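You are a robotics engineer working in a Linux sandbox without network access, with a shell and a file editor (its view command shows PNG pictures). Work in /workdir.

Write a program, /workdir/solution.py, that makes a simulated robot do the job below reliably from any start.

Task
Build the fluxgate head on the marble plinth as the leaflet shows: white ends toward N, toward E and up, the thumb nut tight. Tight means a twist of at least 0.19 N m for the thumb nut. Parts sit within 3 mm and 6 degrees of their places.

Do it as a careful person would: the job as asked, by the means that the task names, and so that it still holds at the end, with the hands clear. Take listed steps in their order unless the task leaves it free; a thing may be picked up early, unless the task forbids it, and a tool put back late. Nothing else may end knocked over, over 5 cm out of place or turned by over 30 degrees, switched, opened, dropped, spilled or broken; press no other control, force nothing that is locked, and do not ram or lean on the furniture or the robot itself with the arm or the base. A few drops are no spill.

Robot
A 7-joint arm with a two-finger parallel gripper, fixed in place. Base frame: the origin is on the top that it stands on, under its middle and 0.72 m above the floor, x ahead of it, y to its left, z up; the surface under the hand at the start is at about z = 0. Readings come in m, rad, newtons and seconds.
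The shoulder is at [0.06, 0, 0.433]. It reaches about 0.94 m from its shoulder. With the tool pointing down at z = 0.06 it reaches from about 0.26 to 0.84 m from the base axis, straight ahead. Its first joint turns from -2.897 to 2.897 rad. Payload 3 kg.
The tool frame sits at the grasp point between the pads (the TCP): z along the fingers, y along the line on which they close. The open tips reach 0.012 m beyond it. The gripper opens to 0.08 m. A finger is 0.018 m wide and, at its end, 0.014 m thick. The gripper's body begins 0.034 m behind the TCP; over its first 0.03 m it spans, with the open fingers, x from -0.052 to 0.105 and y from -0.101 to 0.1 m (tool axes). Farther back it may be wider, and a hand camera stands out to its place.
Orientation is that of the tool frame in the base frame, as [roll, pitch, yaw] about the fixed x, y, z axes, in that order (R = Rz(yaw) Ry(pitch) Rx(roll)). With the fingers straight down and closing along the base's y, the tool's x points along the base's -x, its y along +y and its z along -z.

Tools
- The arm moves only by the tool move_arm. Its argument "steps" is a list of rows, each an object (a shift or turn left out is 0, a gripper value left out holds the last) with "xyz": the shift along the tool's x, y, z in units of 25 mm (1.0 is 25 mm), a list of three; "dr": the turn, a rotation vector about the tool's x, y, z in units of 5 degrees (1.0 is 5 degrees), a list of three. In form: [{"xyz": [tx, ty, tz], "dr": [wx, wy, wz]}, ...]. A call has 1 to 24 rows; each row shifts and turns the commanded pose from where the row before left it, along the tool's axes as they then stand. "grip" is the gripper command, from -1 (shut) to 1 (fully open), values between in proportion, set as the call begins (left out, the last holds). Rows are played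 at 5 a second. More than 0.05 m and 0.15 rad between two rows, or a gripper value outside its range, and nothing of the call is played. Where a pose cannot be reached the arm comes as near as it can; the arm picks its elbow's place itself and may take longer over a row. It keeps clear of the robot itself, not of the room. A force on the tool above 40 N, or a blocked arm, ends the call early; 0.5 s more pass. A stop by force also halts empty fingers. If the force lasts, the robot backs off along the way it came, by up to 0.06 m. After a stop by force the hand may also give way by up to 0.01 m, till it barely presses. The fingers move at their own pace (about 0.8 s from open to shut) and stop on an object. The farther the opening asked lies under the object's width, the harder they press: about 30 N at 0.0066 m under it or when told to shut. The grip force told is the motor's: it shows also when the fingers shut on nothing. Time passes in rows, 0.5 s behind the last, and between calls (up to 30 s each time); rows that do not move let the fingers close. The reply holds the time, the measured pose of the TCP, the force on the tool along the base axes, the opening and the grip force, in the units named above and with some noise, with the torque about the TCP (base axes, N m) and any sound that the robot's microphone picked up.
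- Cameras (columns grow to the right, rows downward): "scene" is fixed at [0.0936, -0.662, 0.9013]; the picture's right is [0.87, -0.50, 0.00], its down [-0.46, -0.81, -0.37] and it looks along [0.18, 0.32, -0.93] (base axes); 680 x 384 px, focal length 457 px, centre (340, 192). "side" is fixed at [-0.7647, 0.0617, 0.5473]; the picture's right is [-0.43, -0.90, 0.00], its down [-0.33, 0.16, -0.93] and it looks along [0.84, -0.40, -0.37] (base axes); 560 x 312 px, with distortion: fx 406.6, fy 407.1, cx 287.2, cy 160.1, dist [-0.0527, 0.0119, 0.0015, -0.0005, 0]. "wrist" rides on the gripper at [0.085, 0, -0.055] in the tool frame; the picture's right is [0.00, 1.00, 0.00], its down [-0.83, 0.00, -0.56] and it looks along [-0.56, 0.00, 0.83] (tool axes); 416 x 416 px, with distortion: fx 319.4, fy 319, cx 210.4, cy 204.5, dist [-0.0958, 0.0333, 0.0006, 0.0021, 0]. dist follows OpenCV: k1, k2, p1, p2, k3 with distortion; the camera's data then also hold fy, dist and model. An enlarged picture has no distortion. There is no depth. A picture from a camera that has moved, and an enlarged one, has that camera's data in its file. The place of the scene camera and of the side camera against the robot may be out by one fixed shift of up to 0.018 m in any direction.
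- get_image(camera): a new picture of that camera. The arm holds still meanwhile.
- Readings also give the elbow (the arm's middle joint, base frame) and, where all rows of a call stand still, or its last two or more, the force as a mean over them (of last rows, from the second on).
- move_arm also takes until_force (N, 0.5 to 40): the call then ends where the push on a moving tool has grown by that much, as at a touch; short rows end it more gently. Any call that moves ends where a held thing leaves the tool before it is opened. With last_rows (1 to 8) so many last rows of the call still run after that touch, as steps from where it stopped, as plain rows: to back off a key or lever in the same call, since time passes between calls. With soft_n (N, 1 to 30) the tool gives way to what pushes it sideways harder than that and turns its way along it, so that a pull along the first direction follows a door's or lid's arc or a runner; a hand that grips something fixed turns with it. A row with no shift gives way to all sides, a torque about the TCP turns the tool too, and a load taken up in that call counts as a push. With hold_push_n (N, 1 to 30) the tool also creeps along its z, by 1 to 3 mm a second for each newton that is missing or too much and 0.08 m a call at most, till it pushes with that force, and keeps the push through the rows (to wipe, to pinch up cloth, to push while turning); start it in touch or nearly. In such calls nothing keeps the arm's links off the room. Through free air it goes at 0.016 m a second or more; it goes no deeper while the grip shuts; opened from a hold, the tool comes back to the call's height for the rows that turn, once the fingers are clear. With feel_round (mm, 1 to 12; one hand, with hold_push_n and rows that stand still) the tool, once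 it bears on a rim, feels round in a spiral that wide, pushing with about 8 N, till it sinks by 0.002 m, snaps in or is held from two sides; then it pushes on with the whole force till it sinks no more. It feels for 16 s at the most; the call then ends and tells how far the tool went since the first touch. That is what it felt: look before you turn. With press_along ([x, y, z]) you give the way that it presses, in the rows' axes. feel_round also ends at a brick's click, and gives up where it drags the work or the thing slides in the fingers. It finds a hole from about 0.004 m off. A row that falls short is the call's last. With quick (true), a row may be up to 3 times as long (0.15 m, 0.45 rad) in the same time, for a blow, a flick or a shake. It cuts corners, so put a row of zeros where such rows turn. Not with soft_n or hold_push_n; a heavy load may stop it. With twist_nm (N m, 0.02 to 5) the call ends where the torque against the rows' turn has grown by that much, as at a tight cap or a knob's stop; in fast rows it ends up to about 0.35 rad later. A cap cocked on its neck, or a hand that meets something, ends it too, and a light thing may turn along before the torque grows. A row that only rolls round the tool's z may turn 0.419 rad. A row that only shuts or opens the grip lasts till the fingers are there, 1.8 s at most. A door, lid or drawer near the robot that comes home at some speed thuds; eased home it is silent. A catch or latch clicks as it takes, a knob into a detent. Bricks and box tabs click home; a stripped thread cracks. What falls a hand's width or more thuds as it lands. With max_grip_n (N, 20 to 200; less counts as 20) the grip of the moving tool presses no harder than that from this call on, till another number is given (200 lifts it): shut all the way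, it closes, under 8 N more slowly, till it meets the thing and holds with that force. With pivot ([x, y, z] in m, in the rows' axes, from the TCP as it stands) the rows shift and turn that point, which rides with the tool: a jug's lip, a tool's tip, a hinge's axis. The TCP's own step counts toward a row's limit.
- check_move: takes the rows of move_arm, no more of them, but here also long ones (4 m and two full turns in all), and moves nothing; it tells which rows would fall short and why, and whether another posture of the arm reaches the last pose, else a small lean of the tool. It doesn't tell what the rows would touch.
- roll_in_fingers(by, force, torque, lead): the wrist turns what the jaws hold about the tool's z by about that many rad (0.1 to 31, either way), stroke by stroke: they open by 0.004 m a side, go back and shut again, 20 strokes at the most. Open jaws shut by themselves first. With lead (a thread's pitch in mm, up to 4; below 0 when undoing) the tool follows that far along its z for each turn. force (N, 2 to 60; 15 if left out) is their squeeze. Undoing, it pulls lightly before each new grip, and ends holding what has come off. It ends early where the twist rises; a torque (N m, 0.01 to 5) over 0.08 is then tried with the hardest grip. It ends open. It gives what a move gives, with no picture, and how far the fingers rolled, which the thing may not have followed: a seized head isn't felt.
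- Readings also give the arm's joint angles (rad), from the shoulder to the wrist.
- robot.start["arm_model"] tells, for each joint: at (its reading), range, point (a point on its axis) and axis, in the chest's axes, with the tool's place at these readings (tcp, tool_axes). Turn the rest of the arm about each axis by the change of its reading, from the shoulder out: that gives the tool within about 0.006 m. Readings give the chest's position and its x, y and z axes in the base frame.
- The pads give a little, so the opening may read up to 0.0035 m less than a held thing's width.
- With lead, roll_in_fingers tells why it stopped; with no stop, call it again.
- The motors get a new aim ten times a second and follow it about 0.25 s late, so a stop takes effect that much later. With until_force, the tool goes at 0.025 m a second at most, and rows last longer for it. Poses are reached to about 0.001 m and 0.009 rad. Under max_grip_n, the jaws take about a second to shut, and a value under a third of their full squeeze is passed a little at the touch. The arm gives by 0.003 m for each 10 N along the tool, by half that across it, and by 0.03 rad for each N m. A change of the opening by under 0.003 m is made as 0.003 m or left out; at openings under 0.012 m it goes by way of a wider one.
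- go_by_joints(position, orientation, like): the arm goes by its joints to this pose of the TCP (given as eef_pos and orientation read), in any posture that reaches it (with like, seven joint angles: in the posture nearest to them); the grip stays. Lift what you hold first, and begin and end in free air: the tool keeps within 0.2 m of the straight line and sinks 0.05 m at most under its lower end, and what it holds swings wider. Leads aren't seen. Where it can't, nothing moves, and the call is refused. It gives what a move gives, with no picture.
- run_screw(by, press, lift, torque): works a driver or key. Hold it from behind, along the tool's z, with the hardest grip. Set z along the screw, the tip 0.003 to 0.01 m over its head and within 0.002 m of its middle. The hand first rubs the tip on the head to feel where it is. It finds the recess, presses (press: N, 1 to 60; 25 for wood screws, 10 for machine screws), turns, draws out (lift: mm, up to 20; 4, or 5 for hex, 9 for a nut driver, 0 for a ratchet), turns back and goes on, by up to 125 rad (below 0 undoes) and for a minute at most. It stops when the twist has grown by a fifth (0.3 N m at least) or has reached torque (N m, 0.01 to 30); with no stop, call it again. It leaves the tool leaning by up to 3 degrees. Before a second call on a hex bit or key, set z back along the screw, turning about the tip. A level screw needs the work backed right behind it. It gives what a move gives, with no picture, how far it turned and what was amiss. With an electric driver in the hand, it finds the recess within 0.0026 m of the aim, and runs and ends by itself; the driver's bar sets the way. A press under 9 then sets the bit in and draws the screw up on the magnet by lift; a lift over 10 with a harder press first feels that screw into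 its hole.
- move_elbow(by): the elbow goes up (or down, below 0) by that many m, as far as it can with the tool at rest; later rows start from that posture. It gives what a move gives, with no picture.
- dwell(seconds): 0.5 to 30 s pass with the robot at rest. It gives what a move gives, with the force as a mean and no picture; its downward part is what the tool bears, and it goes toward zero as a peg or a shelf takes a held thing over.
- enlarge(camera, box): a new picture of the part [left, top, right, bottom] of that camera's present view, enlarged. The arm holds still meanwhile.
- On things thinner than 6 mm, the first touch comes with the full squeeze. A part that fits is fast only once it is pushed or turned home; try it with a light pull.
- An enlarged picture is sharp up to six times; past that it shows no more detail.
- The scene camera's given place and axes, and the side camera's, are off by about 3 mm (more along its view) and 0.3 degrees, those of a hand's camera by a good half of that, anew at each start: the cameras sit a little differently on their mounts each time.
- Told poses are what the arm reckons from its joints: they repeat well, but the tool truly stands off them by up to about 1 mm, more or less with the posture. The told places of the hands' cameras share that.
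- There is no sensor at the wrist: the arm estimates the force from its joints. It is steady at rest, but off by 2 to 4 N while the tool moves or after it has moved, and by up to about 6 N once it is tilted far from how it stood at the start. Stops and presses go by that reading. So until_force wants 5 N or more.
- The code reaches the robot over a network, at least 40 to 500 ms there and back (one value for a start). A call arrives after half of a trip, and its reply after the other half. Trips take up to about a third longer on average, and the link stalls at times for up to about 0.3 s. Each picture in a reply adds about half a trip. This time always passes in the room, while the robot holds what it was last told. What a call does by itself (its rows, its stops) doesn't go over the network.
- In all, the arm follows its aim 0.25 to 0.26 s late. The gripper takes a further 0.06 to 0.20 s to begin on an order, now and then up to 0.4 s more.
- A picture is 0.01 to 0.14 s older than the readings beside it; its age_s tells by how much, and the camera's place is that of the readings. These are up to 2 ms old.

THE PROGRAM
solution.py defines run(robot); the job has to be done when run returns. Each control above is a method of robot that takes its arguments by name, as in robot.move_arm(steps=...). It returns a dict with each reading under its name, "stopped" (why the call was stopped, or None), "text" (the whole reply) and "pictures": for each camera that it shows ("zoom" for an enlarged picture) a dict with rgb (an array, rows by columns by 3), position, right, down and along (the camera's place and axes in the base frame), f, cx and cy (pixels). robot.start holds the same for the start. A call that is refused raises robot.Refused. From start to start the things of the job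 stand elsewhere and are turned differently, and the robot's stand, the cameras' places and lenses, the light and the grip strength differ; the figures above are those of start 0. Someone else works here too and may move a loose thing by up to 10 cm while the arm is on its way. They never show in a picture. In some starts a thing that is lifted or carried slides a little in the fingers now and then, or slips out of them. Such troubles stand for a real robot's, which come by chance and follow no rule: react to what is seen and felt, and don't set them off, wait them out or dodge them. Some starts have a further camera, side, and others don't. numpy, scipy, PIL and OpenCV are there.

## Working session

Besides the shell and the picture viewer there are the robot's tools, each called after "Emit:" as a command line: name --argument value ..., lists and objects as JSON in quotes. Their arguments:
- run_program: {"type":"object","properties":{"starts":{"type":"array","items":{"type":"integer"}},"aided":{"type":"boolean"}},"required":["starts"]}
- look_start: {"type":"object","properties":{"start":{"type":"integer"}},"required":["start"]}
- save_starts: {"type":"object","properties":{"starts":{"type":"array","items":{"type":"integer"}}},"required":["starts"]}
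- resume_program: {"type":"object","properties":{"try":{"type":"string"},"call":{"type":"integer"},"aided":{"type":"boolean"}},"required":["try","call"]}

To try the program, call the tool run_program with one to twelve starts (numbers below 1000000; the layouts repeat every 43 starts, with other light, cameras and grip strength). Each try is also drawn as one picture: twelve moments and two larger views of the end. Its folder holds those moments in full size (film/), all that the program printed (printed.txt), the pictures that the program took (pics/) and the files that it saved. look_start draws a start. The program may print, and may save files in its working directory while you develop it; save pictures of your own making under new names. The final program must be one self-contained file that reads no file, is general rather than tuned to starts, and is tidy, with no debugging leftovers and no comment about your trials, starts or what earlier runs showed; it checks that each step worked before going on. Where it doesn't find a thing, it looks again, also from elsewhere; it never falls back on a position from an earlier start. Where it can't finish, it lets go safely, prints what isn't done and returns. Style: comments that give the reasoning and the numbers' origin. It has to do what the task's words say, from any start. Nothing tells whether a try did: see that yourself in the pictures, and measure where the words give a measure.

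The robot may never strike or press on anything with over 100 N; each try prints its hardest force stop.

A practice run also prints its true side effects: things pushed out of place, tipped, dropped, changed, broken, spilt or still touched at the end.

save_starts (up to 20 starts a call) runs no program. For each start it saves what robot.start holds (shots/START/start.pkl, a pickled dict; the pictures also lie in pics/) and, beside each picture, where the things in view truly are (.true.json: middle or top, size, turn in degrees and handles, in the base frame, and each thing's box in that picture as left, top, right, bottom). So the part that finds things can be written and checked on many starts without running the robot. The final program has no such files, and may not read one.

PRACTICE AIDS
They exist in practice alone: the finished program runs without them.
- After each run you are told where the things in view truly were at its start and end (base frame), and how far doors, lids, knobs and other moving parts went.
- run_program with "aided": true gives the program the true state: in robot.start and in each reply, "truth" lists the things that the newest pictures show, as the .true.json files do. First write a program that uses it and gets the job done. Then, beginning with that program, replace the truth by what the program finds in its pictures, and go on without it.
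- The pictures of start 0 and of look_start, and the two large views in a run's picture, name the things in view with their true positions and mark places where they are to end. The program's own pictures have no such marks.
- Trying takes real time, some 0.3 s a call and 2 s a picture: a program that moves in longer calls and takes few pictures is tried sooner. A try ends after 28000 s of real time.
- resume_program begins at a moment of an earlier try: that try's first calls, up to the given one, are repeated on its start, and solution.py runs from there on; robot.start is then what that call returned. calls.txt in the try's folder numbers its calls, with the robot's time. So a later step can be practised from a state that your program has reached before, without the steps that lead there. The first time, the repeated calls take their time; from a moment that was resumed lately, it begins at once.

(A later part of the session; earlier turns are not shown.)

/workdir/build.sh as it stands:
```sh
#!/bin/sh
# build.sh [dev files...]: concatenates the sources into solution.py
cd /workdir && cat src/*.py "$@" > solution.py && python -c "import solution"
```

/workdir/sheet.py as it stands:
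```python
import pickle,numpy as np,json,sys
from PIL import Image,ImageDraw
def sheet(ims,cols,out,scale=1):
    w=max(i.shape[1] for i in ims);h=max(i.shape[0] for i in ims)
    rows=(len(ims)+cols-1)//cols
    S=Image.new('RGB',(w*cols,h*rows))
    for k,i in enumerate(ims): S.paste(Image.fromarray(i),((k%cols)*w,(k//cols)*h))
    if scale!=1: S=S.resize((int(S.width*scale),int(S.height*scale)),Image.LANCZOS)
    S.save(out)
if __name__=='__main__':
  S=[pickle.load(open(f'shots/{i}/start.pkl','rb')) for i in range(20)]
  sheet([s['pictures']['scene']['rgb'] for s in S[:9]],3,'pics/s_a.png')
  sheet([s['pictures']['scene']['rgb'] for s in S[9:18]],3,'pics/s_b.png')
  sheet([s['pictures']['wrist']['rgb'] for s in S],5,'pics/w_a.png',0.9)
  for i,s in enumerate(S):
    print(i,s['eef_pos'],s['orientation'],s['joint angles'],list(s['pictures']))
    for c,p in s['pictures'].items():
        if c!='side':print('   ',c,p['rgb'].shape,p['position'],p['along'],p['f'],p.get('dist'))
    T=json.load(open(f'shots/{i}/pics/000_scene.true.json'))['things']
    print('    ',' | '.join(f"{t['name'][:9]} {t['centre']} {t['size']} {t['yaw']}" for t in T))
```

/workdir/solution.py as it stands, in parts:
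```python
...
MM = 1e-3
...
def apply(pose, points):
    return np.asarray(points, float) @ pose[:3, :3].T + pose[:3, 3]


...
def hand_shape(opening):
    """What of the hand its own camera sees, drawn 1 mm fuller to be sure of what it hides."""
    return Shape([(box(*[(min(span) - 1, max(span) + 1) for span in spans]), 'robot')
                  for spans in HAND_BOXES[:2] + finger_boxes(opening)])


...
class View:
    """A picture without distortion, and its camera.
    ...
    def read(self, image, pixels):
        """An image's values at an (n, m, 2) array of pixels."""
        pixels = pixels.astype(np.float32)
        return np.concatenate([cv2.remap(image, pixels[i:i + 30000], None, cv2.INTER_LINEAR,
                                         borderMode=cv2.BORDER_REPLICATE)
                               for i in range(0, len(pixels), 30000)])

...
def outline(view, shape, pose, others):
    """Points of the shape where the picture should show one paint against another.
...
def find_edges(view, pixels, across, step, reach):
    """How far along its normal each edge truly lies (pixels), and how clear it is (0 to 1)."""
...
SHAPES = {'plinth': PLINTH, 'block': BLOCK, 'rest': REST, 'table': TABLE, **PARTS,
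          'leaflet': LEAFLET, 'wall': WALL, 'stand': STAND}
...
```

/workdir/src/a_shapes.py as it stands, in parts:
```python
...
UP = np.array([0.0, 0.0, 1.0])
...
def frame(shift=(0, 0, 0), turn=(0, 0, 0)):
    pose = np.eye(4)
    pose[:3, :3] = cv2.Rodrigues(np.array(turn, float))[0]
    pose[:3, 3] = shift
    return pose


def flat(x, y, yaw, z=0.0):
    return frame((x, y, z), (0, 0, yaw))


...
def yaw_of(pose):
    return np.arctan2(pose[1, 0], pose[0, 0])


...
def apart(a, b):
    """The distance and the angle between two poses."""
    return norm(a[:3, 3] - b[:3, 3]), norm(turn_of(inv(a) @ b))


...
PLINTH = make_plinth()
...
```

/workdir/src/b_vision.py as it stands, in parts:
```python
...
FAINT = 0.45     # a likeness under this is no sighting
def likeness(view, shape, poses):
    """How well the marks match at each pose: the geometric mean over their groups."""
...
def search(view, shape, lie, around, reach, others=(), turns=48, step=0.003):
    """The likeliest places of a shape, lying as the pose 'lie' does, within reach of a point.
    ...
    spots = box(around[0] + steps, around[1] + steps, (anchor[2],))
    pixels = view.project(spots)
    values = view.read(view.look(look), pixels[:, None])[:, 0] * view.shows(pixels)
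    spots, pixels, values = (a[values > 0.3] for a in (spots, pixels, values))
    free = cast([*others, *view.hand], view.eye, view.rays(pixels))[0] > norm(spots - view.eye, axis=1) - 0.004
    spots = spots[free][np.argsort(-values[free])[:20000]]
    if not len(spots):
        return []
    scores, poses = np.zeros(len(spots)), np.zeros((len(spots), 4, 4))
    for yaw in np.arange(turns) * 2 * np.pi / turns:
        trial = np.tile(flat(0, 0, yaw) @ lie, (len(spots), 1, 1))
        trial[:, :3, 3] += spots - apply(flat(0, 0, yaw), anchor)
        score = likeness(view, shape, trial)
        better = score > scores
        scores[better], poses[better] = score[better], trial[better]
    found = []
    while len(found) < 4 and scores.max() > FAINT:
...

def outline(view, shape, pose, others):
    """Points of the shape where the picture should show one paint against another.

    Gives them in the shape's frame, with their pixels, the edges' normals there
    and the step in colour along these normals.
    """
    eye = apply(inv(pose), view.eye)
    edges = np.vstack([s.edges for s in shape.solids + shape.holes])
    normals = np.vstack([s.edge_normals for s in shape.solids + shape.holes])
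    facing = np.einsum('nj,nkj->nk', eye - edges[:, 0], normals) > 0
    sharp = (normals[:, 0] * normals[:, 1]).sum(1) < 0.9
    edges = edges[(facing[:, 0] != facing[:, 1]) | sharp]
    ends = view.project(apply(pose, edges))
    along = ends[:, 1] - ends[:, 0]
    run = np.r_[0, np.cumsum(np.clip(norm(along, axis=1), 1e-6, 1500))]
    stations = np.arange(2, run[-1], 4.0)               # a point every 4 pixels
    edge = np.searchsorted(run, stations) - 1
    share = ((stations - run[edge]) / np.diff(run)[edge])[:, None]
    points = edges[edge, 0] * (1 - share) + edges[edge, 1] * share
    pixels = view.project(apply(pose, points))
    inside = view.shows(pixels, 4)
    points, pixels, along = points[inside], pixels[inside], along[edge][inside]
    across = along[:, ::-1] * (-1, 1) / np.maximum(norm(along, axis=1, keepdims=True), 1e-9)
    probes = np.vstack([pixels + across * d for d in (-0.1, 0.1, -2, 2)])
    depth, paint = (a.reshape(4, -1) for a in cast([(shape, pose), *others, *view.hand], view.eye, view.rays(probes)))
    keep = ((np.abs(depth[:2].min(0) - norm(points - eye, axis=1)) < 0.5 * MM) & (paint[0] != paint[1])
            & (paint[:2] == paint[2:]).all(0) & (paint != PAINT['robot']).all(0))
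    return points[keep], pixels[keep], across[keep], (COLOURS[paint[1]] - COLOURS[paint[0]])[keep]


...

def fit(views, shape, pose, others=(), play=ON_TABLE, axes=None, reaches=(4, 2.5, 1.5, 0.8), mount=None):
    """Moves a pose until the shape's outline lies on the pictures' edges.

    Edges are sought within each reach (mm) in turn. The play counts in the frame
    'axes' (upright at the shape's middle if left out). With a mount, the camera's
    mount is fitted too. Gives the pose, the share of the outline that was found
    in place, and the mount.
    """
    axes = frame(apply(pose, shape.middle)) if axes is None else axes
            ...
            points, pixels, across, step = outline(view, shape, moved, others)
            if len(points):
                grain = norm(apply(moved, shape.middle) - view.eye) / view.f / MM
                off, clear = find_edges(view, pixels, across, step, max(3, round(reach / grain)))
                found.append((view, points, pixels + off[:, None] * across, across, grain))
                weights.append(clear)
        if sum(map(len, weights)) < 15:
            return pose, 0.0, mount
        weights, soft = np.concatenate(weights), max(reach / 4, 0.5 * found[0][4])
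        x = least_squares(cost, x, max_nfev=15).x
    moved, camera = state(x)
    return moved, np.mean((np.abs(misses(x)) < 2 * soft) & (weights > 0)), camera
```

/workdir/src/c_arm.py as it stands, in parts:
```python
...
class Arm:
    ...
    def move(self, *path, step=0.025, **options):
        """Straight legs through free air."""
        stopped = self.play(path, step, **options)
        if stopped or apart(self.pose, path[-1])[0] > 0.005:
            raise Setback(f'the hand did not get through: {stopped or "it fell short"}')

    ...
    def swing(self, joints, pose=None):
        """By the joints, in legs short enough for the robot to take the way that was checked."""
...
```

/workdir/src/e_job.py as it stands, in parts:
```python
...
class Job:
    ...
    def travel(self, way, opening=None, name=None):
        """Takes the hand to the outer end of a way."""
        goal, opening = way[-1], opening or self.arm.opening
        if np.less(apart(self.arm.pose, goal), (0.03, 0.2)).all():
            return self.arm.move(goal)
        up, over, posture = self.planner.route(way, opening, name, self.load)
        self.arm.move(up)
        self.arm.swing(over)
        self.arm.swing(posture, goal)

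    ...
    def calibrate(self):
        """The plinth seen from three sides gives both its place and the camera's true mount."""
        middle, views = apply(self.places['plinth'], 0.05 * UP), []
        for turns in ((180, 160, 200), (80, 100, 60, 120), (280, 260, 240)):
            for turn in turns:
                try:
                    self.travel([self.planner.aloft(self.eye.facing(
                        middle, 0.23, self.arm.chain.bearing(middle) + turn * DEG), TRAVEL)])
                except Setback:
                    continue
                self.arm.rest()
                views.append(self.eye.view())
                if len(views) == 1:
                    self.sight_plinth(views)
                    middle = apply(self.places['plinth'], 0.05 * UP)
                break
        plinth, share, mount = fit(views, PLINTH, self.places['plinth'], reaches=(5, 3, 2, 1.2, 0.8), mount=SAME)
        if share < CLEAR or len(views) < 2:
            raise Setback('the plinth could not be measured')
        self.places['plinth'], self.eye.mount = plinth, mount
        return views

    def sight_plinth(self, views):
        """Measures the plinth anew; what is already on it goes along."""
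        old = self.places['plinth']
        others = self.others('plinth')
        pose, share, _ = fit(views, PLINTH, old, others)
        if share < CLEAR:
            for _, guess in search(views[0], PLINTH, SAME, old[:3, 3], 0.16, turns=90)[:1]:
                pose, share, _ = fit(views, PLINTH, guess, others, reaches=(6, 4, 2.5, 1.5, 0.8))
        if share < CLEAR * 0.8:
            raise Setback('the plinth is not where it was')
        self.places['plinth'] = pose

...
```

```bash
cd /workdir && head -48 runs/009_start6/printed.txt | cut -c1-200; wc -l solution.py src/*.py; cat > dev/ov.py <<'EOF'
"""overlay recorded fits: python dev/ov.py RUN n n n"""
import sys,pickle,glob,time; sys.path[:0]=['dev','.']
exec(''.join(open(f).read() for f in sorted(glob.glob('src/*.py'))))
import sheet
def load(run):
    return {f['n']:f for f in pickle.load(open(glob.glob(f'runs/{run}*')[0]+'/fits.pkl','rb'))}
def unpack(f):
    views=[]
    for pic,pose,hand in f['views']:
        v=View(pic,hand=[(hand_shape(o),p) for p,o in hand]); v.pose=pose; v.rgb=pic['rgb']; views.append(v)
    return views,SHAPES[f['name']],[(SHAPES[n],p) for n,p in f['others']]
def draw(v,shape,pose,others,k=1.5):
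    im=cv2.resize(v.rgb,None,fx=k,fy=k,interpolation=cv2.INTER_CUBIC)
    pts,px,ac,st=outline(v,shape,pose,others)
    if len(pts):
        grain=norm(apply(pose,shape.middle)-v.eye)/v.f/MM
        off,cl=find_edges(v,px,ac,st,max(3,round(.8/grain)))
        for p,o,c in zip(px,off,cl):
            col=(255,0,255) if c==0 else (0,255,0) if abs(o*grain)<max(.4,grain) else (255,255,0)
            cv2.circle(im,tuple(np.round(((p+.5)*k-.5)*8).astype(int)),8,col,-1,cv2.LINE_AA,3)
    return im
if __name__=='__main__':
    F=load(sys.argv[1]); ims=[]
    for a in sys.argv[2:]:
        n,*sel=a.split(':'); f=F[int(n)]; views,shape,others=unpack(f)
        for j,v in enumerate(views):
            if not sel or str(j) in sel: ims.append(draw(v,shape,f['result'][0],others))
    sheet.sheet(ims,min(3,len(ims)),'pics/v.png')
EOF
```

```text
   fit#1 plinth share 0.89 [463.8, -59.0, 0.0] yaw 0.8 tilt 0.0 d [1.7, 1.0, 0.0]
play err [0.1, -0.2, 0.0] t=1.2 [426.4, 231.6, 360.3] yaw 180.0 tilt 0.0 F=[0.1, 0.1, -0.1] w=0.0802 
swing dq 0.04 q [-1.3, -0.3, -0.0, 2.6, -0.0, 0.8, 0.0] t=5.9 [144.6, -411.0, 340.1] yaw 101.9 tilt 0.1 F=[2.6, -0.9, -1.0] w=0.0802 
swing dq 0.04 q [-1.3, -0.3, -0.0, 2.6, -0.0, 0.8, 0.0] t=6.7 [145.4, -411.2, 340.1] yaw 102.0 tilt 0.0 F=[2.3, -0.8, -0.8] w=0.0802 
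   fit#2 plinth share 0.91 [463.8, -59.0, 0.0] yaw 0.9 tilt 0.0 d [1.7, 1.0, 0.0]
play err [-0.1, 0.0, 0.0] t=10.2 [145.3, -411.2, 340.1] yaw 102.0 tilt 0.0 F=[2.4, -0.8, -0.8] w=0.0802 
swing dq 0.02 q [-0.1, 0.1, -0.0, 2.8, -0.0, 0.3, 0.0] t=13.7 [420.6, -51.6, 185.9] yaw 171.5 tilt 0.3 F=[1.0, -0.7, -0.5] w=0.0802 
swing dq 0.02 q [-0.1, 0.1, -0.0, 2.8, -0.0, 0.3, 0.0] t=14.5 [420.6, -52.0, 186.0] yaw 171.4 tilt 0.2 F=[1.3, -0.6, -0.6] w=0.0802 
   fit#3 plinth share 0.32 [467.9, -56.8, -1.1] yaw 1.2 tilt 0.0 d [4.1, 2.2, -1.1]
   fit#4 plinth share 0.88 [467.9, -46.2, -1.9] yaw 1.2 tilt 0.0 d [3.1, 2.8, -1.9]
play err [0.0, 0.0, 0.0] t=17.0 [420.6, -52.1, 186.0] yaw 171.4 tilt 0.2 F=[1.2, -0.6, -0.4] w=0.0802 
swing dq 0.07 q [0.1, 0.2, -0.1, 2.7, 0.0, 0.3, 1.8] t=20.2 [481.5, -4.8, 184.5] yaw 73.7 tilt 0.2 F=[0.2, -1.3, 0.3] w=0.0802 
swing dq 0.07 q [0.1, 0.2, -0.1, 2.7, 0.0, 0.3, 1.8] t=21.0 [481.3, -4.9, 184.5] yaw 73.7 tilt 0.2 F=[0.0, -1.3, 0.6] w=0.0802 
play err [0.0, 0.0, 0.0] t=23.0 [481.3, -4.9, 184.5] yaw 73.8 tilt 0.2 F=[0.2, -1.3, 0.3] w=0.0802 
swing dq 0.03 q [-0.2, 0.2, 0.0, 2.7, -0.0, 0.3, -1.8] t=28.7 [469.4, -89.4, 183.4] yaw -86.6 tilt 0.2 F=[0.0, 0.1, 0.0] w=0.0802 
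swing dq 0.03 q [-0.2, 0.2, 0.0, 2.7, -0.0, 0.3, -1.8] t=29.5 [469.5, -89.4, 183.5] yaw -86.6 tilt 0.2 F=[-0.1, 0.3, 0.1] w=0.0802 
   fit#5 plinth share 0.93 [467.2, -44.0, -1.8] yaw 1.2 tilt 0.0 d [-0.7, 2.3, 0.0] mount [ 1.28 -1.55 -1.05] [-0.17  0.19  0.13]
   fit#6 leaflet share 0.69 [486.7, 248.7, 0.8] yaw -1.0 tilt 0.0 d [-3.5, 6.5, 0.8]
candidates red sensor 1.00@[330, -181, 8] 0.57@[361, -198, 8]
candidates green sensor 1.00@[277, -27, 8]
candidates blue sensor 0.96@[602, 95, 5] 0.52@[578, 29, 5]
candidates clamp strap 0.99@[657, -163, 14] 0.96@[663, -163, 0] 0.59@[672, -136, 14]
candidates thumb nut 1.00@[587, 29, 0] 0.75@[638, -154, 0]
survey ===   real 39s
choose red sensor cost 0.8 direct True [329.6, -181.2, 15.1] yaw -30.0 tilt 12.0 x -0 o 0.028
play err [0.0, 0.0, 0.0] t=35.0 [469.5, -89.4, 183.5] yaw -86.6 tilt 0.2 F=[-0.3, 0.2, 0.2] w=0.0802 
swing dq 0.05 q [-1.2, 0.3, 0.3, 2.7, -1.7, 0.0, -1.8] t=38.8 [354.9, -200.9, 160.4] yaw -30.0 tilt 11.9 F=[0.9, -1.0, -0.7] w=0.0802 
swing dq 0.02 q [-1.3, 0.5, 0.4, 2.6, -2.4, 0.2, -1.1] t=40.5 [326.1, -180.2, 88.1] yaw -30.2 tilt 12.0 F=[-0.2, 0.2, 1.0] w=0.0802 
candidates red sensor 1.00@[324, -183, 8] 0.60@[356, -200, 8]
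   fit#7 red sensor share 0.49 [328.8, -183.4, 8.0] yaw 150.7 tilt 0.0 d [4.4, -0.4, 0.0]
   fit#8 red sensor share 0.12 [354.6, -198.6, 8.0] yaw -17.4 tilt 0.0 d [-0.9, 1.3, -0.0]
candidates red sensor 1.00@[324, -183, 8] 0.64@[356, -200, 8]
   fit#9 red sensor share 0.54 [329.0, -183.5, 8.0] yaw 150.7 tilt 0.0 d [4.6, -0.5, -0.0]
   fit#10 red sensor share 0.30 [354.5, -197.9, 8.0] yaw -27.5 tilt 0.0 d [-1.1, 2.3, -0.0]
play err [-1.0, 1.0, -0.6] t=43.6 [354.1, -199.2, 159.4] yaw -30.1 tilt 11.9 F=[0.9, -1.3, -0.3] w=0.0802 
swing dq 0.02 q [-1.3, -0.3, 0.0, 2.6, 0.0, 0.8, 0.0] t=47.6 [160.5, -407.2, 340.3] yaw 103.7 tilt 0.2 F=[1.6, -2.1, 0.3] w=0.0802 
swing dq 0.02 q [-1.3, -0.2, 0.0, 2.6, 0.0, 0.8, -0.0] t=48.4 [160.6, -407.5, 340.2] yaw 103.9 tilt 0.2 F=[1.7, -1.8, 0.7] w=0.0802 
candidates red sensor 1.00@[331, -183, 8] 0.50@[362, -200, 8]
choose red sensor cost 0.8 direct True [330.6, -183.2, 15.1] yaw -30.0 tilt 12.0 x -0 o 0.028
play err [0.0, 0.0, 0.1] t=50.9 [160.6, -407.5, 340.3] yaw 103.9 tilt 0.2 F=[1.7, -1.7, 0.7] w=0.0802 
swing dq 0.05 q [-1.3, 0.3, 0.4, 2.7, -1.7, 0.0, -1.8] t=54.9 [354.3, -201.5, 160.1] yaw -29.7 tilt 12.1 F=[0.7, -1.3, 1.5] w=0.0802 
swing dq 0.02 q [-1.3, 0.5, 0.4, 2.6, -2.4, 0.2, -1.1] t=56.6 [325.1, -180.5, 88.6] yaw -30.1 tilt 11.9 F=[1.0, -0.5, 0.7] w=0.0802 
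candidates red sensor 1.00@[325, -182, 8] 0.63@[356, -199, 8]
   fit#11 red sensor share 0.49 [328.8, -183.5, 7.9] yaw 150.7 tilt 0.0 d [3.4, -1.4, -0.1]
   fit#12 red sensor share 0.35 [354.8, -197.6, 8.0] yaw -26.9 tilt 0.0 d [-1.6, 1.1, 0.0]
candidates red sensor 1.00@[325, -182, 8] 0.62@[357, -199, 8]
   fit#13 red sensor share 0.52 [329.0, -183.6, 8.0] yaw 150.8 tilt 0.0 d [3.6, -1.5, -0.0]
   fit#14 red sensor share 0.26 [355.0, -196.7, 8.0] yaw -25.1 tilt 0.0 d [-1.6, 2.6, 0.0]
  1378 solution.py
   369 src/a_shapes.py
   228 src/b_vision.py
   135 src/c_arm.py
   244 src/d_plan.py
   354 src/e_job.py
  2708 total
```

```bash
cd /workdir && python dev/ov.py 009 7 9 5:0
```

```text
(no output)
```

View /workdir/pics/v.png

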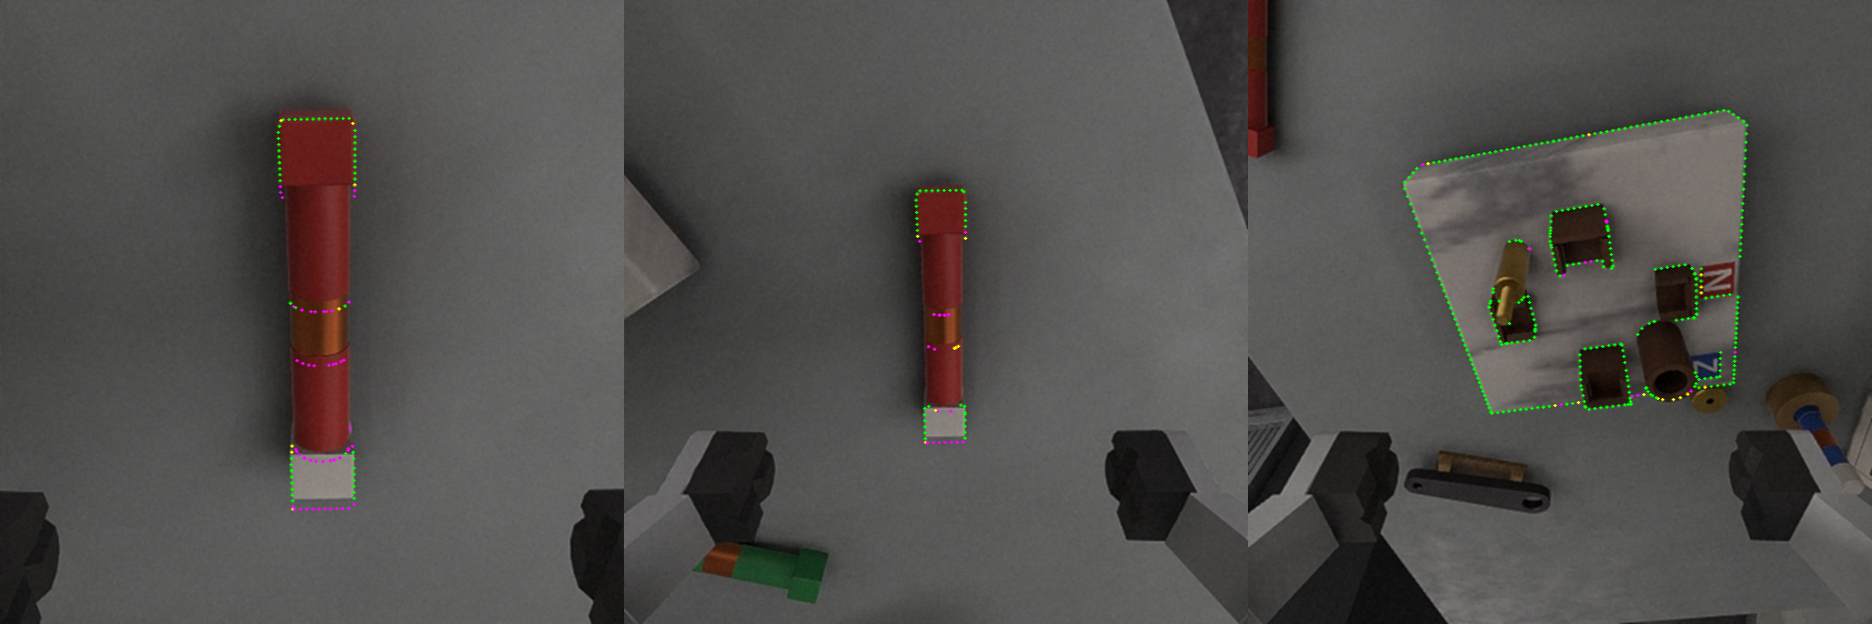

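```bash
cd /workdir && python - <<'EOF'
s=open('src/b_vision.py').read()
old=s[s.index("    scores, poses = np.zeros(len(spots))"):s.index("def outline")]
new='''    yaws = np.arange(turns) * 2 * np.pi / turns
    scores = np.zeros((turns, len(spots)))
    for row, yaw in zip(scores, yaws):
        poses = np.tile(flat(0, 0, yaw) @ lie, (len(spots), 1, 1))
        poses[:, :3, 3] += spots - apply(flat(0, 0, yaw), anchor)
        row[:] = likeness(view, shape, poses)
    found = []
    while len(found) < 4 and scores.max() > FAINT:
        row, column = np.unravel_index(scores.argmax(), scores.shape)
        near = norm(spots - spots[column], axis=1) < 0.03
        turned = (yaws - yaws[row] + np.pi) % (2 * np.pi) - np.pi
        # The marks leave some play, so take the middle of the poses that do as well as the best.
        rows, columns = np.nonzero((scores > scores.max() - 0.015) & near & (np.abs(turned) < 0.4)[:, None])
        turn = flat(0, 0, yaws[row] + turned[rows].mean())
        found.append((scores.max(), frame(spots[columns].mean(0) - apply(turn, anchor)) @ turn @ lie))
        scores[:, near] = 0
    return found


'''
s=s.replace(old,new)
s=s.replace("norm(points - eye, axis=1)) < 0.5 * MM)","norm(points - eye, axis=1)) < 2.5 * MM)")
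s=s.replace("reaches=(4, 2.5, 1.5, 0.8)","reaches=(5, 3, 1.5, 0.8)").replace("max(reach / 4, 0.5 * found[0][4])","max(reach / 3.5, 0.5 * found[0][4])")
open('src/b_vision.py','w').write(s)
s=open('src/e_job.py').read()
s=s.replace("""        plinth, share, mount = fit(views, PLINTH, self.places['plinth'], reaches""","""        level = flat(*self.places['plinth'][:2, 3], yaw_of(self.places['plinth']))
        plinth, share, mount = fit(views, PLINTH, level, reaches""")
s=s.replace("""        old = self.places['plinth']
        others""","""        old = flat(*self.places['plinth'][:2, 3], yaw_of(self.places['plinth']))
        others""")
s=s.replace("""        self.arm.move(up)
        self.arm.swing(over)
""","""        if apart(self.arm.pose, up)[0] > 0.005:
            self.arm.move(up)
        if np.abs(over - posture).max() > 0.02:
            self.arm.swing(over)
""")
open('src/e_job.py','w').write(s)
EOF
cat > /tmp/t.py <<'EOF'
import sys; sys.argv=['']; exec(open('dev/ov.py').read().split("if __name__")[0])
F=load('009'); ims=[]
for n in (7,9,31,33):
    views,shape,others=unpack(F[n]); v=views[0]
    c=search(v,shape,frame(.008*UP),F[n]['pose'][:3,3],.05,others,72)
    p,sh,_=fit(views,shape,c[0][1],others); print(c[0][0],c[0][1][:3,3].round(4),p[:3,3].round(4),sh)
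    ims.append(draw(v,shape,p,others))
sheet.sheet(ims[:2],2,'pics/v.png')
EOF
python /tmp/t.py
```

```text
1.0 [ 0.3285 -0.1833  0.008 ] [ 0.3306 -0.1844  0.0073] 0.8702702702702703
1.0 [ 0.3285 -0.1833  0.008 ] [ 0.3306 -0.1844  0.0076] 0.7477477477477478
1.0 [ 0.3284 -0.1833  0.008 ] [ 0.3306 -0.1844  0.0072] 0.9005524861878453
1.0 [ 0.3284 -0.1833  0.008 ] [ 0.3306 -0.1846  0.0076] 0.8389830508474576
```

View /workdir/pics/v.png

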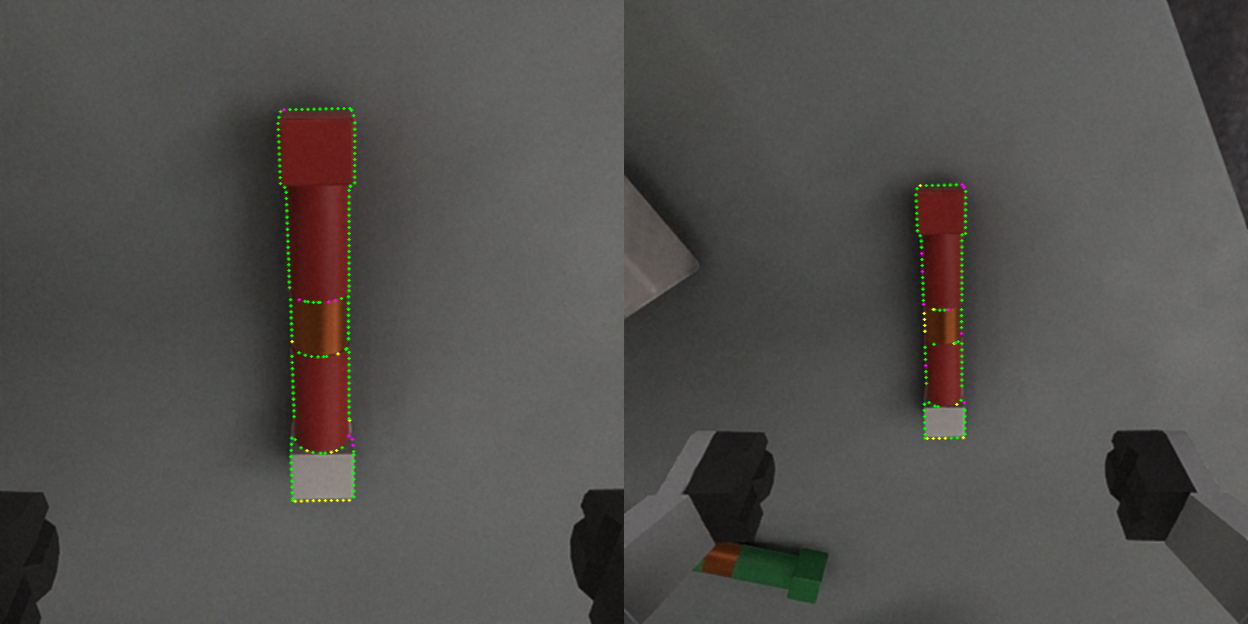

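```bash
cd /workdir && ./build.sh dev/hooks.py
```

```text
(no output)
```

Emit:
run_program --starts '[6]'

```text
start 6: the program ran to its end; ended at 234 s after 189 calls; force stops 0; side effects: fg nut is still touched; picture: runs/010_start6/film.png
truly, at the start (base frame, m): marble plinth middle [0.467, -0.044, 0.05], turned 1.0 degrees; fluxgate sensor middle [0.33, -0.184, 0.008], turned 151.0 degrees; fluxgate sensor middle [0.275, -0.03, 0.008], turned 43.0 degrees; fluxgate sensor middle [0.603, 0.097, 0.043], turned 7.0 degrees; clamp strap middle [0.659, -0.16, 0.019], turned 67.0 degrees; thumb nut middle [0.586, 0.029, 0.007], turned -36.0 degrees; leaflet middle [0.485, 0.246, 0.133], turned -1.0 degrees; sensor block middle [0.603, 0.097, 0.01], turned 7.0 degrees
truly, at the end (base frame, m): marble plinth middle [0.467, -0.044, 0.05], turned 1.0 degrees; fluxgate sensor middle [0.467, -0.044, 0.052], turned 91.0 degrees; fluxgate sensor middle [0.467, -0.044, 0.069], turned 2.0 degrees; fluxgate sensor middle [0.501, -0.01, 0.082], turned 7.0 degrees; clamp strap middle [0.469, -0.043, 0.082], turned 46.0 degrees; thumb nut middle [0.432, -0.078, 0.11], turned -51.0 degrees; strap rest middle [0.658, -0.162, 0.007], turned 67.0 degrees; sensor block middle [0.603, 0.097, 0.01], turned 7.0 degrees; leaflet middle [0.485, 0.246, 0.133], turned -1.0 degrees
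 0.4] w=0.0247 
play err [0.1, 0.3, 0.3] t=221.6 [586.2, 29.6, 90.1] yaw 165.1 tilt 0.0 F=[2.1, 0.8, 0.0] w=0.0247 
   fit#67 thumb nut share 0.98 [587.8, 29.2, 74.9] yaw 1.7 tilt 0.2 d [1.6, -0.3, -0.0]
   fit#68 thumb nut share 0.16 [612.3, 22.6, 62.9] yaw 3.8 tilt 27.7 d [-1.5, 0.4, -2.0]
sight_load held [-1.6, 0.15, 15.04] x [-0.958, 0.285, -0.004] z [0.004, -0.002, -1.0]
pick === thumb nut  real 346s
play err [0.2, -1.0, 0.7] t=225.1 [586.4, 28.5, 160.7] yaw 165.1 tilt 0.0 F=[1.1, -0.3, -1.3] w=0.0247 
swing dq 0.02 q [-0.2, 0.2, -0.0, 2.8, 0.0, 0.2, 0.3] t=226.8 [431.7, -79.0, 158.7] yaw 149.6 tilt 0.4 F=[0.5, -1.1, 0.3] w=0.0247 
   fit#69 thumb nut share 0.98 [433.8, -79.5, 143.5] yaw -13.8 tilt 0.2 d [0.4, -0.1, -0.1]
   fit#70 thumb nut share 0.30 [451.0, -90.0, 131.8] yaw -12.1 tilt 26.4 d [-4.2, 2.2, -2.6]
sight_load held [-1.99, 0.29, 15.15] x [-0.958, 0.285, -0.009] z [0.008, -0.004, -1.0]
   fit#71 plinth share 0.89 [467.4, -44.1, -0.2] yaw 1.1 tilt 0.0 d [0.7, 0.2, -0.2]
play err [-0.3, 0.6, -0.7] t=229.6 [432.0, -77.4, 117.5] yaw 149.7 tilt 0.3 F=[1.4, 0.0, -0.7] w=0.0247 
   fit#72 thumb nut share 0.94 [433.5, -78.1, 103.0] yaw -13.7 tilt 0.1 d [-0.3, 0.1, 0.3]
   fit#73 thumb nut share 0.76 [437.4, -80.4, 100.1] yaw -13.7 tilt 5.1 d [-9.0, 5.1, 6.0]
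sight_load held [-1.67, 0.18, 14.81] x [-0.959, 0.285, -0.007] z [0.007, -0.002, -1.0]
   fit#74 plinth share 0.91 [467.4, -43.9, -0.2] yaw 1.2 tilt 0.0 d [0.0, 0.2, -0.2]
play err [0.8, -0.2, 0.1] t=232.1 [433.4, -78.1, 117.9] yaw 149.7 tilt 0.3 F=[1.1, 0.0, -0.6] w=0.0247 
play err [0.2, -0.1, -0.3] t=232.8 [432.8, -78.0, 117.5] yaw 149.3 tilt 0.6 F=[1.5, 0.0, -0.5] w=0.0247 
play err [-0.9, 0.4, -0.3] t=233.6 [431.7, -77.5, 117.5] yaw 149.8 tilt 0.3 F=[0.9, 0.2, -0.3] w=0.0247 
Traceback (most recent call last):
  File "solution.py", line 1383, in run
    try: _run(robot)
         ~~~~^^^^^^^
  File "solution.py", line 1337, in run
    job.install(name)
    ~~~~~~~~~~~^^^^^^
  File "solution.py", line 1362, in g
    try: r = f(self, *a, **k)
             ~^^^^^^^^^^^^^^^
  File "solution.py", line 1326, in install
    self.seat(berths[0][1])
    ~~~~~~~~~^^^^^^^^^^^^^^
  File "solution.py", line 1362, in g
    try: r = f(self, *a, **k)
             ~^^^^^^^^^^^^^^^
  File "solution.py", line 1309, in seat
    if self.screw(tool) if name == 'thumb nut' else self.lower(tool):
       ~~~~~~~~~~^^^^^^
  File "solution.py", line 1319, in screw
    raise NotImplementedError
NotImplementedError
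```

```bash
cd /workdir && sed -n '22,200p' runs/010_start6/printed.txt | grep -v "^candidates\|share 0.[0-4]" | sed -E 's/ yaw ([-0-9.]+) tilt/ y\1 t/; s/, /,/g' | cut -c1-135 | head -128; tail -3 runs/010_start6/calls.txt
```

```text
choose red sensor cost 0.8 direct True [329.7,-184.0,15.1] y-29.4 t 12.0 x -0 o 0.028
can_follow True
open_to 0.028 f=0.1 t=37.7 [325.1,-181.7,87.8] y-30.2 t 12.2 F=[0.4,-0.4,0.5] w=0.0285 
play err [-0.3,0.2,0.4] t=38.6 [324.7,-181.2,41.0] y-29.2 t 11.9 F=[0.5,-1.1,0.1] w=0.0285 
   fit#9 red sensor share 0.87 [329.9,-184.4,8.0] y150.7 t 0.0 d [4.7,-1.7,0.0]
play err [-0.2,-0.3,-0.5] t=40.8 [325.0,-182.0,40.1] y-29.2 t 11.9 F=[0.3,-0.9,0.4] w=0.0285 
play err [-0.0,-0.3,0.6] t=41.5 [325.2,-182.0,41.2] y-29.2 t 11.9 F=[0.4,-0.7,0.0] w=0.0285 
play err [-0.1,-0.3,-0.6] t=42.3 [325.1,-182.0,40.0] y-29.3 t 11.9 F=[0.4,-0.9,0.2] w=0.0285 
play err [-0.4,0.2,0.8] t=44.6 [329.5,-184.2,15.9] y-29.4 t 12.2 F=[0.5,-1.5,1.2] w=0.0285 
open_to 0.000 f=32.9 t=46.4 [330.4,-183.7,15.9] y-29.9 t 12.2 F=[0.5,-1.7,0.9] w=0.0129 
play err [-0.2,0.6,-0.1] t=48.4 [324.5,-181.5,88.8] y-29.3 t 11.9 F=[1.2,-1.4,0.6] w=0.0129 
   fit#11 red sensor share 0.76 [324.2,-181.8,80.8] y150.6 t 0.8 d [-0.3,-0.1,-0.7]
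   fit#12 red sensor share 0.60 [324.7,-182.0,83.8] y150.5 t 4.1 d [1.3,-0.9,-3.6]
sight_load held [-1.85,0.2,7.56] x [-0.975,-0.001,-0.22] z [0.22,-0.003,-0.975]
pick === red sensor  real 67s
play err [0.3,-0.2,-0.8] t=51.3 [353.8,-202.4,159.2] y-29.2 t 11.9 F=[0.4,-0.7,-0.6] w=0.0129 
swing dq 0.01 q [-0.1,0.2,0.0,2.6,-0.8,0.3,-1.0] t=54.2 [467.6,-44.0,159.9] y-88.6 t 12.9 F=[1.8,-1.2,-0.1] w=0.0129 
swing dq 0.01 q [-0.2,0.4,-0.0,2.6,-1.0,0.3,-0.8] t=55.4 [467.2,-44.0,112.6] y-88.6 t 12.9 F=[1.0,-1.8,0.1] w=0.0129 
   fit#13 red sensor share 0.81 [466.8,-44.0,105.2] y91.2 t 0.7 d [-0.2,-0.2,0.1]
   fit#14 red sensor share 0.68 [466.9,-44.3,108.4] y91.0 t 3.6 d [-0.0,-1.7,-2.6]
sight_load held [-1.67,0.37,7.48] x [-0.977,-0.003,-0.214] z [0.214,-0.009,-0.977]
   fit#15 plinth share 0.90 [467.0,-44.5,0.1] y1.1 t 0.0 d [-0.3,-0.4,0.1]
play err [0.5,-0.4,-0.3] t=58.1 [467.8,-44.9,72.7] y-89.1 t 12.2 F=[1.3,-1.6,-0.3] w=0.0129 
   fit#16 red sensor share 0.86 [467.4,-44.8,65.0] y91.0 t 0.3 d [-0.1,0.1,-0.3]
   fit#17 red sensor share 0.78 [467.4,-44.8,65.1] y91.1 t 0.6 d [-0.0,-1.2,-6.0]
sight_load held [-1.82,0.43,7.71] x [-0.976,0.002,-0.217] z [0.217,-0.007,-0.976]
   fit#18 plinth share 0.81 [467.1,-44.2,-0.1] y1.1 t 0.0 d [0.2,0.3,-0.1]
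play err [0.1,0.4,-0.4] t=60.5 [467.6,-43.9,72.6] y-89.1 t 12.2 F=[1.3,-1.3,-0.8] w=0.0129 
play err [-0.6,-0.3,0.1] t=61.5 [466.9,-44.6,73.1] y-88.9 t 12.8 F=[1.1,-1.3,-0.6] w=0.0129 
play err [0.7,0.4,1.0] t=62.3 [468.2,-43.9,74.0] y-88.9 t 12.8 F=[1.4,-1.4,-0.9] w=0.0129 
play err [-0.2,0.4,4.1] t=65.2 [467.3,-43.9,60.1] y-89.0 t 12.2 F=[1.6,-0.9,0.9] w=0.0129 stopped in row 12: the force on the tool chan
open_to 0.019 f=0.0 t=66.8 [467.3,-43.9,60.0] y-89.0 t 12.2 F=[1.7,-1.1,0.2] w=0.019 
play err [-0.5,-0.0,0.4] t=68.5 [467.0,-44.3,113.4] y-89.2 t 12.6 F=[2.3,-1.8,-1.3] w=0.019 
seat ===   real 99s
   fit#19 plinth share 0.87 [467.0,-44.2,-0.0] y1.1 t 0.0 d [-0.2,-0.0,-0.0]
   fit#20 red sensor share 0.89 [466.9,-43.8,52.0] y90.9 t 0.5 d [-0.1,0.4,-0.1]
is_home === red sensor True real 102s
install === red sensor  real 102s
choose green sensor cost 0.8 direct True [275.6,-29.0,15.1] y-137.5 t 12.0 x 0 o 0.028
play err [-0.2,-0.3,0.3] t=73.7 [467.0,-44.7,160.3] y-89.2 t 12.6 F=[2.1,-1.6,-0.4] w=0.019 
swing dq 0.12 q [-0.2,0.0,0.1,3.0,-0.5,0.3,-0.3] t=75.3 [340.4,-16.2,160.2] y-137.4 t 11.9 F=[2.5,-0.5,0.0] w=0.019 
swing dq 0.03 q [-0.2,0.4,-0.0,2.8,-1.4,0.2,0.4] t=77.2 [305.1,-17.4,88.2] y-137.8 t 12.1 F=[2.4,-0.8,0.3] w=0.019 
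   fit#21 green sensor share 0.89 [274.3,-30.0,7.9] y42.8 t 0.0 d [-0.5,-1.4,-0.1]
choose green sensor cost 0.8 direct True [274.3,-30.0,15.0] y-137.2 t 12.0 x 0 o 0.028
can_follow True
open_to 0.028 f=0.1 t=81.5 [305.2,-17.4,88.3] y-137.8 t 12.1 F=[2.5,-0.9,0.6] w=0.0281 
play err [-0.2,0.2,0.1] t=82.7 [278.1,-26.2,40.6] y-137.2 t 11.8 F=[1.5,-0.6,-0.8] w=0.0281 
   fit#22 green sensor share 0.88 [274.2,-30.2,8.1] y42.9 t 0.0 d [-3.2,-2.4,0.1]
play err [0.1,-0.4,-0.1] t=84.8 [278.2,-26.9,40.4] y-136.9 t 12.0 F=[0.8,-0.8,-0.1] w=0.0281 
play err [0.1,-0.5,-0.2] t=85.5 [278.2,-27.0,40.3] y-136.9 t 12.0 F=[0.9,-0.6,-0.2] w=0.0281 
play err [-0.2,0.6,-0.1] t=86.3 [277.9,-25.9,40.4] y-137.4 t 12.0 F=[1.2,-1.1,-0.3] w=0.0281 
play err [0.3,0.2,0.1] t=88.7 [274.5,-30.0,15.1] y-137.4 t 12.0 F=[1.0,-1.7,0.1] w=0.0281 
open_to 0.000 f=32.8 t=90.5 [274.5,-30.0,15.1] y-137.4 t 12.0 F=[0.9,-1.7,0.1] w=0.0129 
play err [0.4,0.0,0.2] t=92.6 [306.0,-21.7,89.0] y-137.3 t 12.1 F=[1.9,-0.5,-1.2] w=0.0129 
   fit#23 green sensor share 0.85 [305.7,-21.6,81.7] y42.2 t 0.5 d [-0.4,0.1,-0.1]
   fit#24 green sensor share 0.83 [305.8,-21.5,81.5] y42.2 t 0.6 d [-5.1,-4.2,1.0]
sight_load held [-1.33,0.35,7.12] x [-0.977,-0.009,-0.215] z [0.215,-0.004,-0.977]
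pick === green sensor  real 136s
play err [-0.2,0.0,0.2] t=95.5 [340.8,-20.7,160.2] y-137.3 t 12.0 F=[1.5,-0.1,-2.4] w=0.0129 
swing dq 0.01 q [-0.1,0.3,0.0,2.5,-0.1,0.6,-0.1] t=96.9 [467.2,-44.3,160.0] y-178.1 t 12.5 F=[1.9,-0.9,-1.0] w=0.0129 
swing dq 0.00 q [-0.1,0.4,0.0,2.5,-0.1,0.5,-0.1] t=97.9 [467.5,-44.4,129.6] y-178.6 t 12.5 F=[2.2,0.0,-1.4] w=0.0129 
   fit#25 green sensor share 0.64 [467.4,-44.6,122.7] y0.9 t 0.1 d [0.2,-0.5,0.1]
   fit#26 green sensor share 0.52 [468.1,-44.3,126.6] y1.3 t 4.2 d [-0.4,-0.3,-1.8]
sight_load held [-1.51,-0.19,6.97] x [-0.976,-0.009,-0.217] z [0.217,-0.003,-0.976]
   fit#27 plinth share 0.84 [466.9,-44.2,0.0] y1.1 t 0.0 d [-0.1,-0.0,0.0]
play err [-0.0,0.4,-0.5] t=100.7 [466.9,-43.6,88.9] y-178.2 t 12.5 F=[3.0,0.2,-1.6] w=0.0129 
   fit#28 green sensor share 0.83 [466.4,-44.3,81.8] y1.5 t 0.6 d [-0.3,-0.2,0.3]
   fit#29 green sensor share 0.79 [466.5,-44.4,81.8] y1.4 t 0.6 d [-6.8,-0.4,1.5]
sight_load held [-1.11,-0.36,6.79] x [-0.975,-0.008,-0.221] z [0.221,0.001,-0.975]
   fit#30 plinth share 0.75 [466.8,-44.1,-0.1] y1.1 t 0.0 d [-0.1,0.2,-0.1]
play err [-0.4,-0.4,-0.4] t=103.1 [466.8,-44.1,88.5] y-178.6 t 12.7 F=[2.6,0.6,-2.0] w=0.0129 
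play err [0.5,-0.2,0.6] t=104.0 [467.7,-43.9,89.5] y-178.6 t 12.7 F=[2.8,0.5,-1.8] w=0.0129 
play err [-0.5,-0.3,0.1] t=104.8 [466.7,-44.0,89.0] y-178.4 t 12.8 F=[2.9,0.2,-1.3] w=0.0129 
play err [-0.1,-0.3,4.4] t=108.0 [467.1,-44.0,76.3] y-178.5 t 12.4 F=[2.2,-0.6,0.5] w=0.0129 stopped in row 13: the force on the tool c
open_to 0.019 f=0.0 t=109.6 [467.2,-43.9,76.2] y-178.5 t 12.9 F=[2.6,-0.3,-0.8] w=0.019 
play err [-0.2,0.2,0.1] t=111.3 [467.0,-43.5,129.0] y-178.4 t 12.5 F=[0.6,0.2,-1.3] w=0.019 
seat ===   real 168s
   fit#31 plinth share 0.88 [466.9,-43.8,0.0] y1.1 t 0.0 d [0.1,0.2,0.0]
   fit#32 green sensor share 0.86 [466.3,-43.7,69.9] y1.3 t 0.6 d [-0.6,0.2,0.7]
is_home === green sensor True real 171s
install === green sensor  real 171s
choose blue sensor cost 0.0 direct True [603.3,93.9,72.0] y90.0 t 0.0 x -0 o 0.03
play err [-0.2,0.0,0.8] t=115.0 [466.9,-43.4,160.8] y-178.4 t 12.5 F=[2.2,0.0,-1.2] w=0.019 
swing dq 0.03 q [0.2,0.5,-0.0,2.2,0.0,0.5,1.7] t=118.2 [603.0,94.0,159.8] y90.0 t 0.1 F=[0.6,-0.4,0.1] w=0.019 
swing dq 0.03 q [0.2,0.5,-0.0,2.2,0.0,0.4,1.7] t=119.0 [602.9,93.7,147.1] y90.0 t 0.1 F=[1.3,-0.5,0.8] w=0.019 
   fit#33 blue sensor share 1.00 [602.6,96.8,5.2] y2.6 t 0.0 d [0.0,2.1,0.2]
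choose blue sensor cost 0.0 direct True [602.6,96.8,72.2] y90.0 t 0.0 x -0 o 0.03
can_follow True
open_to 0.030 f=0.2 t=123.2 [603.2,93.8,147.1] y90.0 t 0.1 F=[1.4,-0.5,0.7] w=0.03 
play err [-0.3,0.4,-0.1] t=124.1 [602.3,97.2,98.1] y90.0 t 0.1 F=[2.1,0.3,0.9] w=0.03 
   fit#36 blue sensor share 0.91 [602.7,97.1,5.1] y-2.6 t 0.0 d [-2.6,2.6,0.1]
play err [0.4,0.4,-0.2] t=126.3 [603.1,97.5,98.0] y90.0 t 0.1 F=[1.9,0.4,0.4] w=0.03 
play err [-0.4,-0.0,0.9] t=127.1 [602.3,97.1,99.1] y90.0 t 0.5 F=[2.2,0.8,0.1] w=0.03 
play err [0.4,0.1,-0.3] t=127.9 [603.1,97.2,97.9] y90.0 t 0.1 F=[1.9,0.2,0.6] w=0.03 
play err [0.6,-0.3,-1.2] t=130.2 [603.3,96.8,71.0] y90.0 t 0.1 F=[1.6,-0.1,1.1] w=0.03 
open_to 0.000 f=32.9 t=131.8 [603.4,96.8,71.2] y90.0 t 0.1 F=[1.4,0.0,1.4] w=0.0156 
play err [-0.4,-0.5,-0.0] t=133.8 [602.3,96.6,147.2] y90.1 t 0.1 F=[1.9,0.8,-1.7] w=0.016 
   fit#39 blue sensor share 0.84 [601.6,96.8,80.6] y2.6 t 0.7 d [-0.9,0.3,0.5]
   fit#40 blue sensor share 0.51 [602.1,92.4,71.5] y2.9 t 6.3 d [-0.5,-3.8,2.4]
sight_load held [0.31,-0.87,66.46] x [0.046,0.999,0.011] z [-0.006,0.012,-1.0]
pick === blue sensor  real 201s
play err [-0.5,0.0,0.4] t=137.0 [601.9,96.5,206.9] y90.0 t 0.0 F=[1.5,0.2,-0.7] w=0.016 
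swing dq 0.02 q [0.0,0.1,-0.0,2.6,-0.0,0.4,1.6] t=138.6 [499.9,-9.4,206.7] y88.6 t 0.7 F=[1.6,0.2,-0.7] w=0.016 
swing dq 0.02 q [0.0,0.2,-0.0,2.6,-0.0,0.3,1.6] t=139.4 [500.2,-9.2,186.7] y88.6 t 0.8 F=[1.9,-0.1,-1.0] w=0.016 
   fit#41 blue sensor share 0.95 [500.3,-9.3,120.6] y1.2 t 0.5 d [0.2,0.1,0.6]
   fit#42 blue sensor share 0.79 [500.3,-10.7,117.7] y1.4 t 1.4 d [0.2,-1.0,6.4]
sight_load held [0.37,-0.65,65.9] x [0.045,0.999,0.012] z [0.001,0.012,-1.0]
   fit#43 plinth share 0.84 [467.2,-44.1,-0.1] y1.1 t 0.0 d [0.4,-0.3,-0.1]
play err [0.1,0.7,-0.2] t=142.2 [500.5,-9.2,145.6] y88.1 t 0.5 F=[1.7,-0.4,-1.3] w=0.016 
   fit#44 blue sensor share 0.94 [500.8,-8.7,80.0] y0.7 t 0.3 d [0.3,0.3,-0.0]
sight_load held [0.68,-0.36,65.92] x [0.045,0.999,0.008] z [-0.004,0.008,-1.0]
   fit#46 plinth share 0.84 [467.3,-43.9,-0.1] y1.1 t 0.0 d [0.0,0.2,-0.1]
play err [0.2,0.1,-0.1] t=144.5 [500.6,-9.6,145.7] y88.6 t 0.5 F=[1.7,-0.4,-1.7] w=0.016 
play err [-0.5,0.1,-0.2] t=145.3 [499.9,-9.6,145.6] y88.6 t 0.8 F=[1.7,-0.6,-1.6] w=0.016 
play err [0.4,-0.4,-0.5] t=146.1 [500.8,-10.1,145.3] y88.6 t 0.6 F=[1.8,-0.3,-1.4] w=0.016 
play err [0.6,-0.4,4.5] t=152.8 [501.0,-10.1,110.3] y88.7 t 0.7 F=[1.6,-0.1,0.0] w=0.016 stopped in row 4: the force on the tool change
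open_to 0.021 f=0.0 t=154.4 [500.9,-10.0,110.2] y88.7 t 0.7 F=[1.7,0.0,0.0] w=0.0209 
play err [0.6,-0.3,0.5] t=156.4 [501.0,-10.0,186.3] y88.7 t 0.3 F=[1.7,0.0,-0.3] w=0.0209 
seat ===   real 241s
   fit#47 plinth share 0.88 [467.1,-44.1,-0.2] y1.1 t 0.0 d [-0.1,-0.2,-0.2]
   fit#48 blue sensor share 0.98 [500.6,-9.3,45.0] y1.4 t 0.5 d [0.1,0.1,1.2]
is_home === blue sensor True real 243s
install === blue sensor  real 243s
choose clamp strap cost 0.0 direct True [655.0,-163.8,26.8] y-113.8 t 0.0 x 0 o 0.04
swing dq 0.01 q [-0.3,0.6,0.0,1.9,-0.0,0.6,-1.4] t=163.1 [654.6,-163.9,159.9] y-113.9 t 0.3 F=[1.9,-0.2,-0.3] w=0.0209 
swing dq 0.01 q [-0.3,0.7,0.0,1.9,-0.0,0.5,-1.4] t=164.1 [654.7,-163.5,101.9] y-114.0 t 0.3 F=[2.1,-0.8,0.8] w=0.0209 
   fit#49 clamp strap share 0.96 [657.3,-162.4,13.9] y66.4 t 0.0 d [0.1,0.6,-0.1]
choose clamp strap cost 0.0 direct True [657.3,-162.4,26.7] y-113.6 t 0.0 x -0 o 0.04
187 232.1 s move_arm
188 232.8 s move_arm
189 233.6 s move_arm
```

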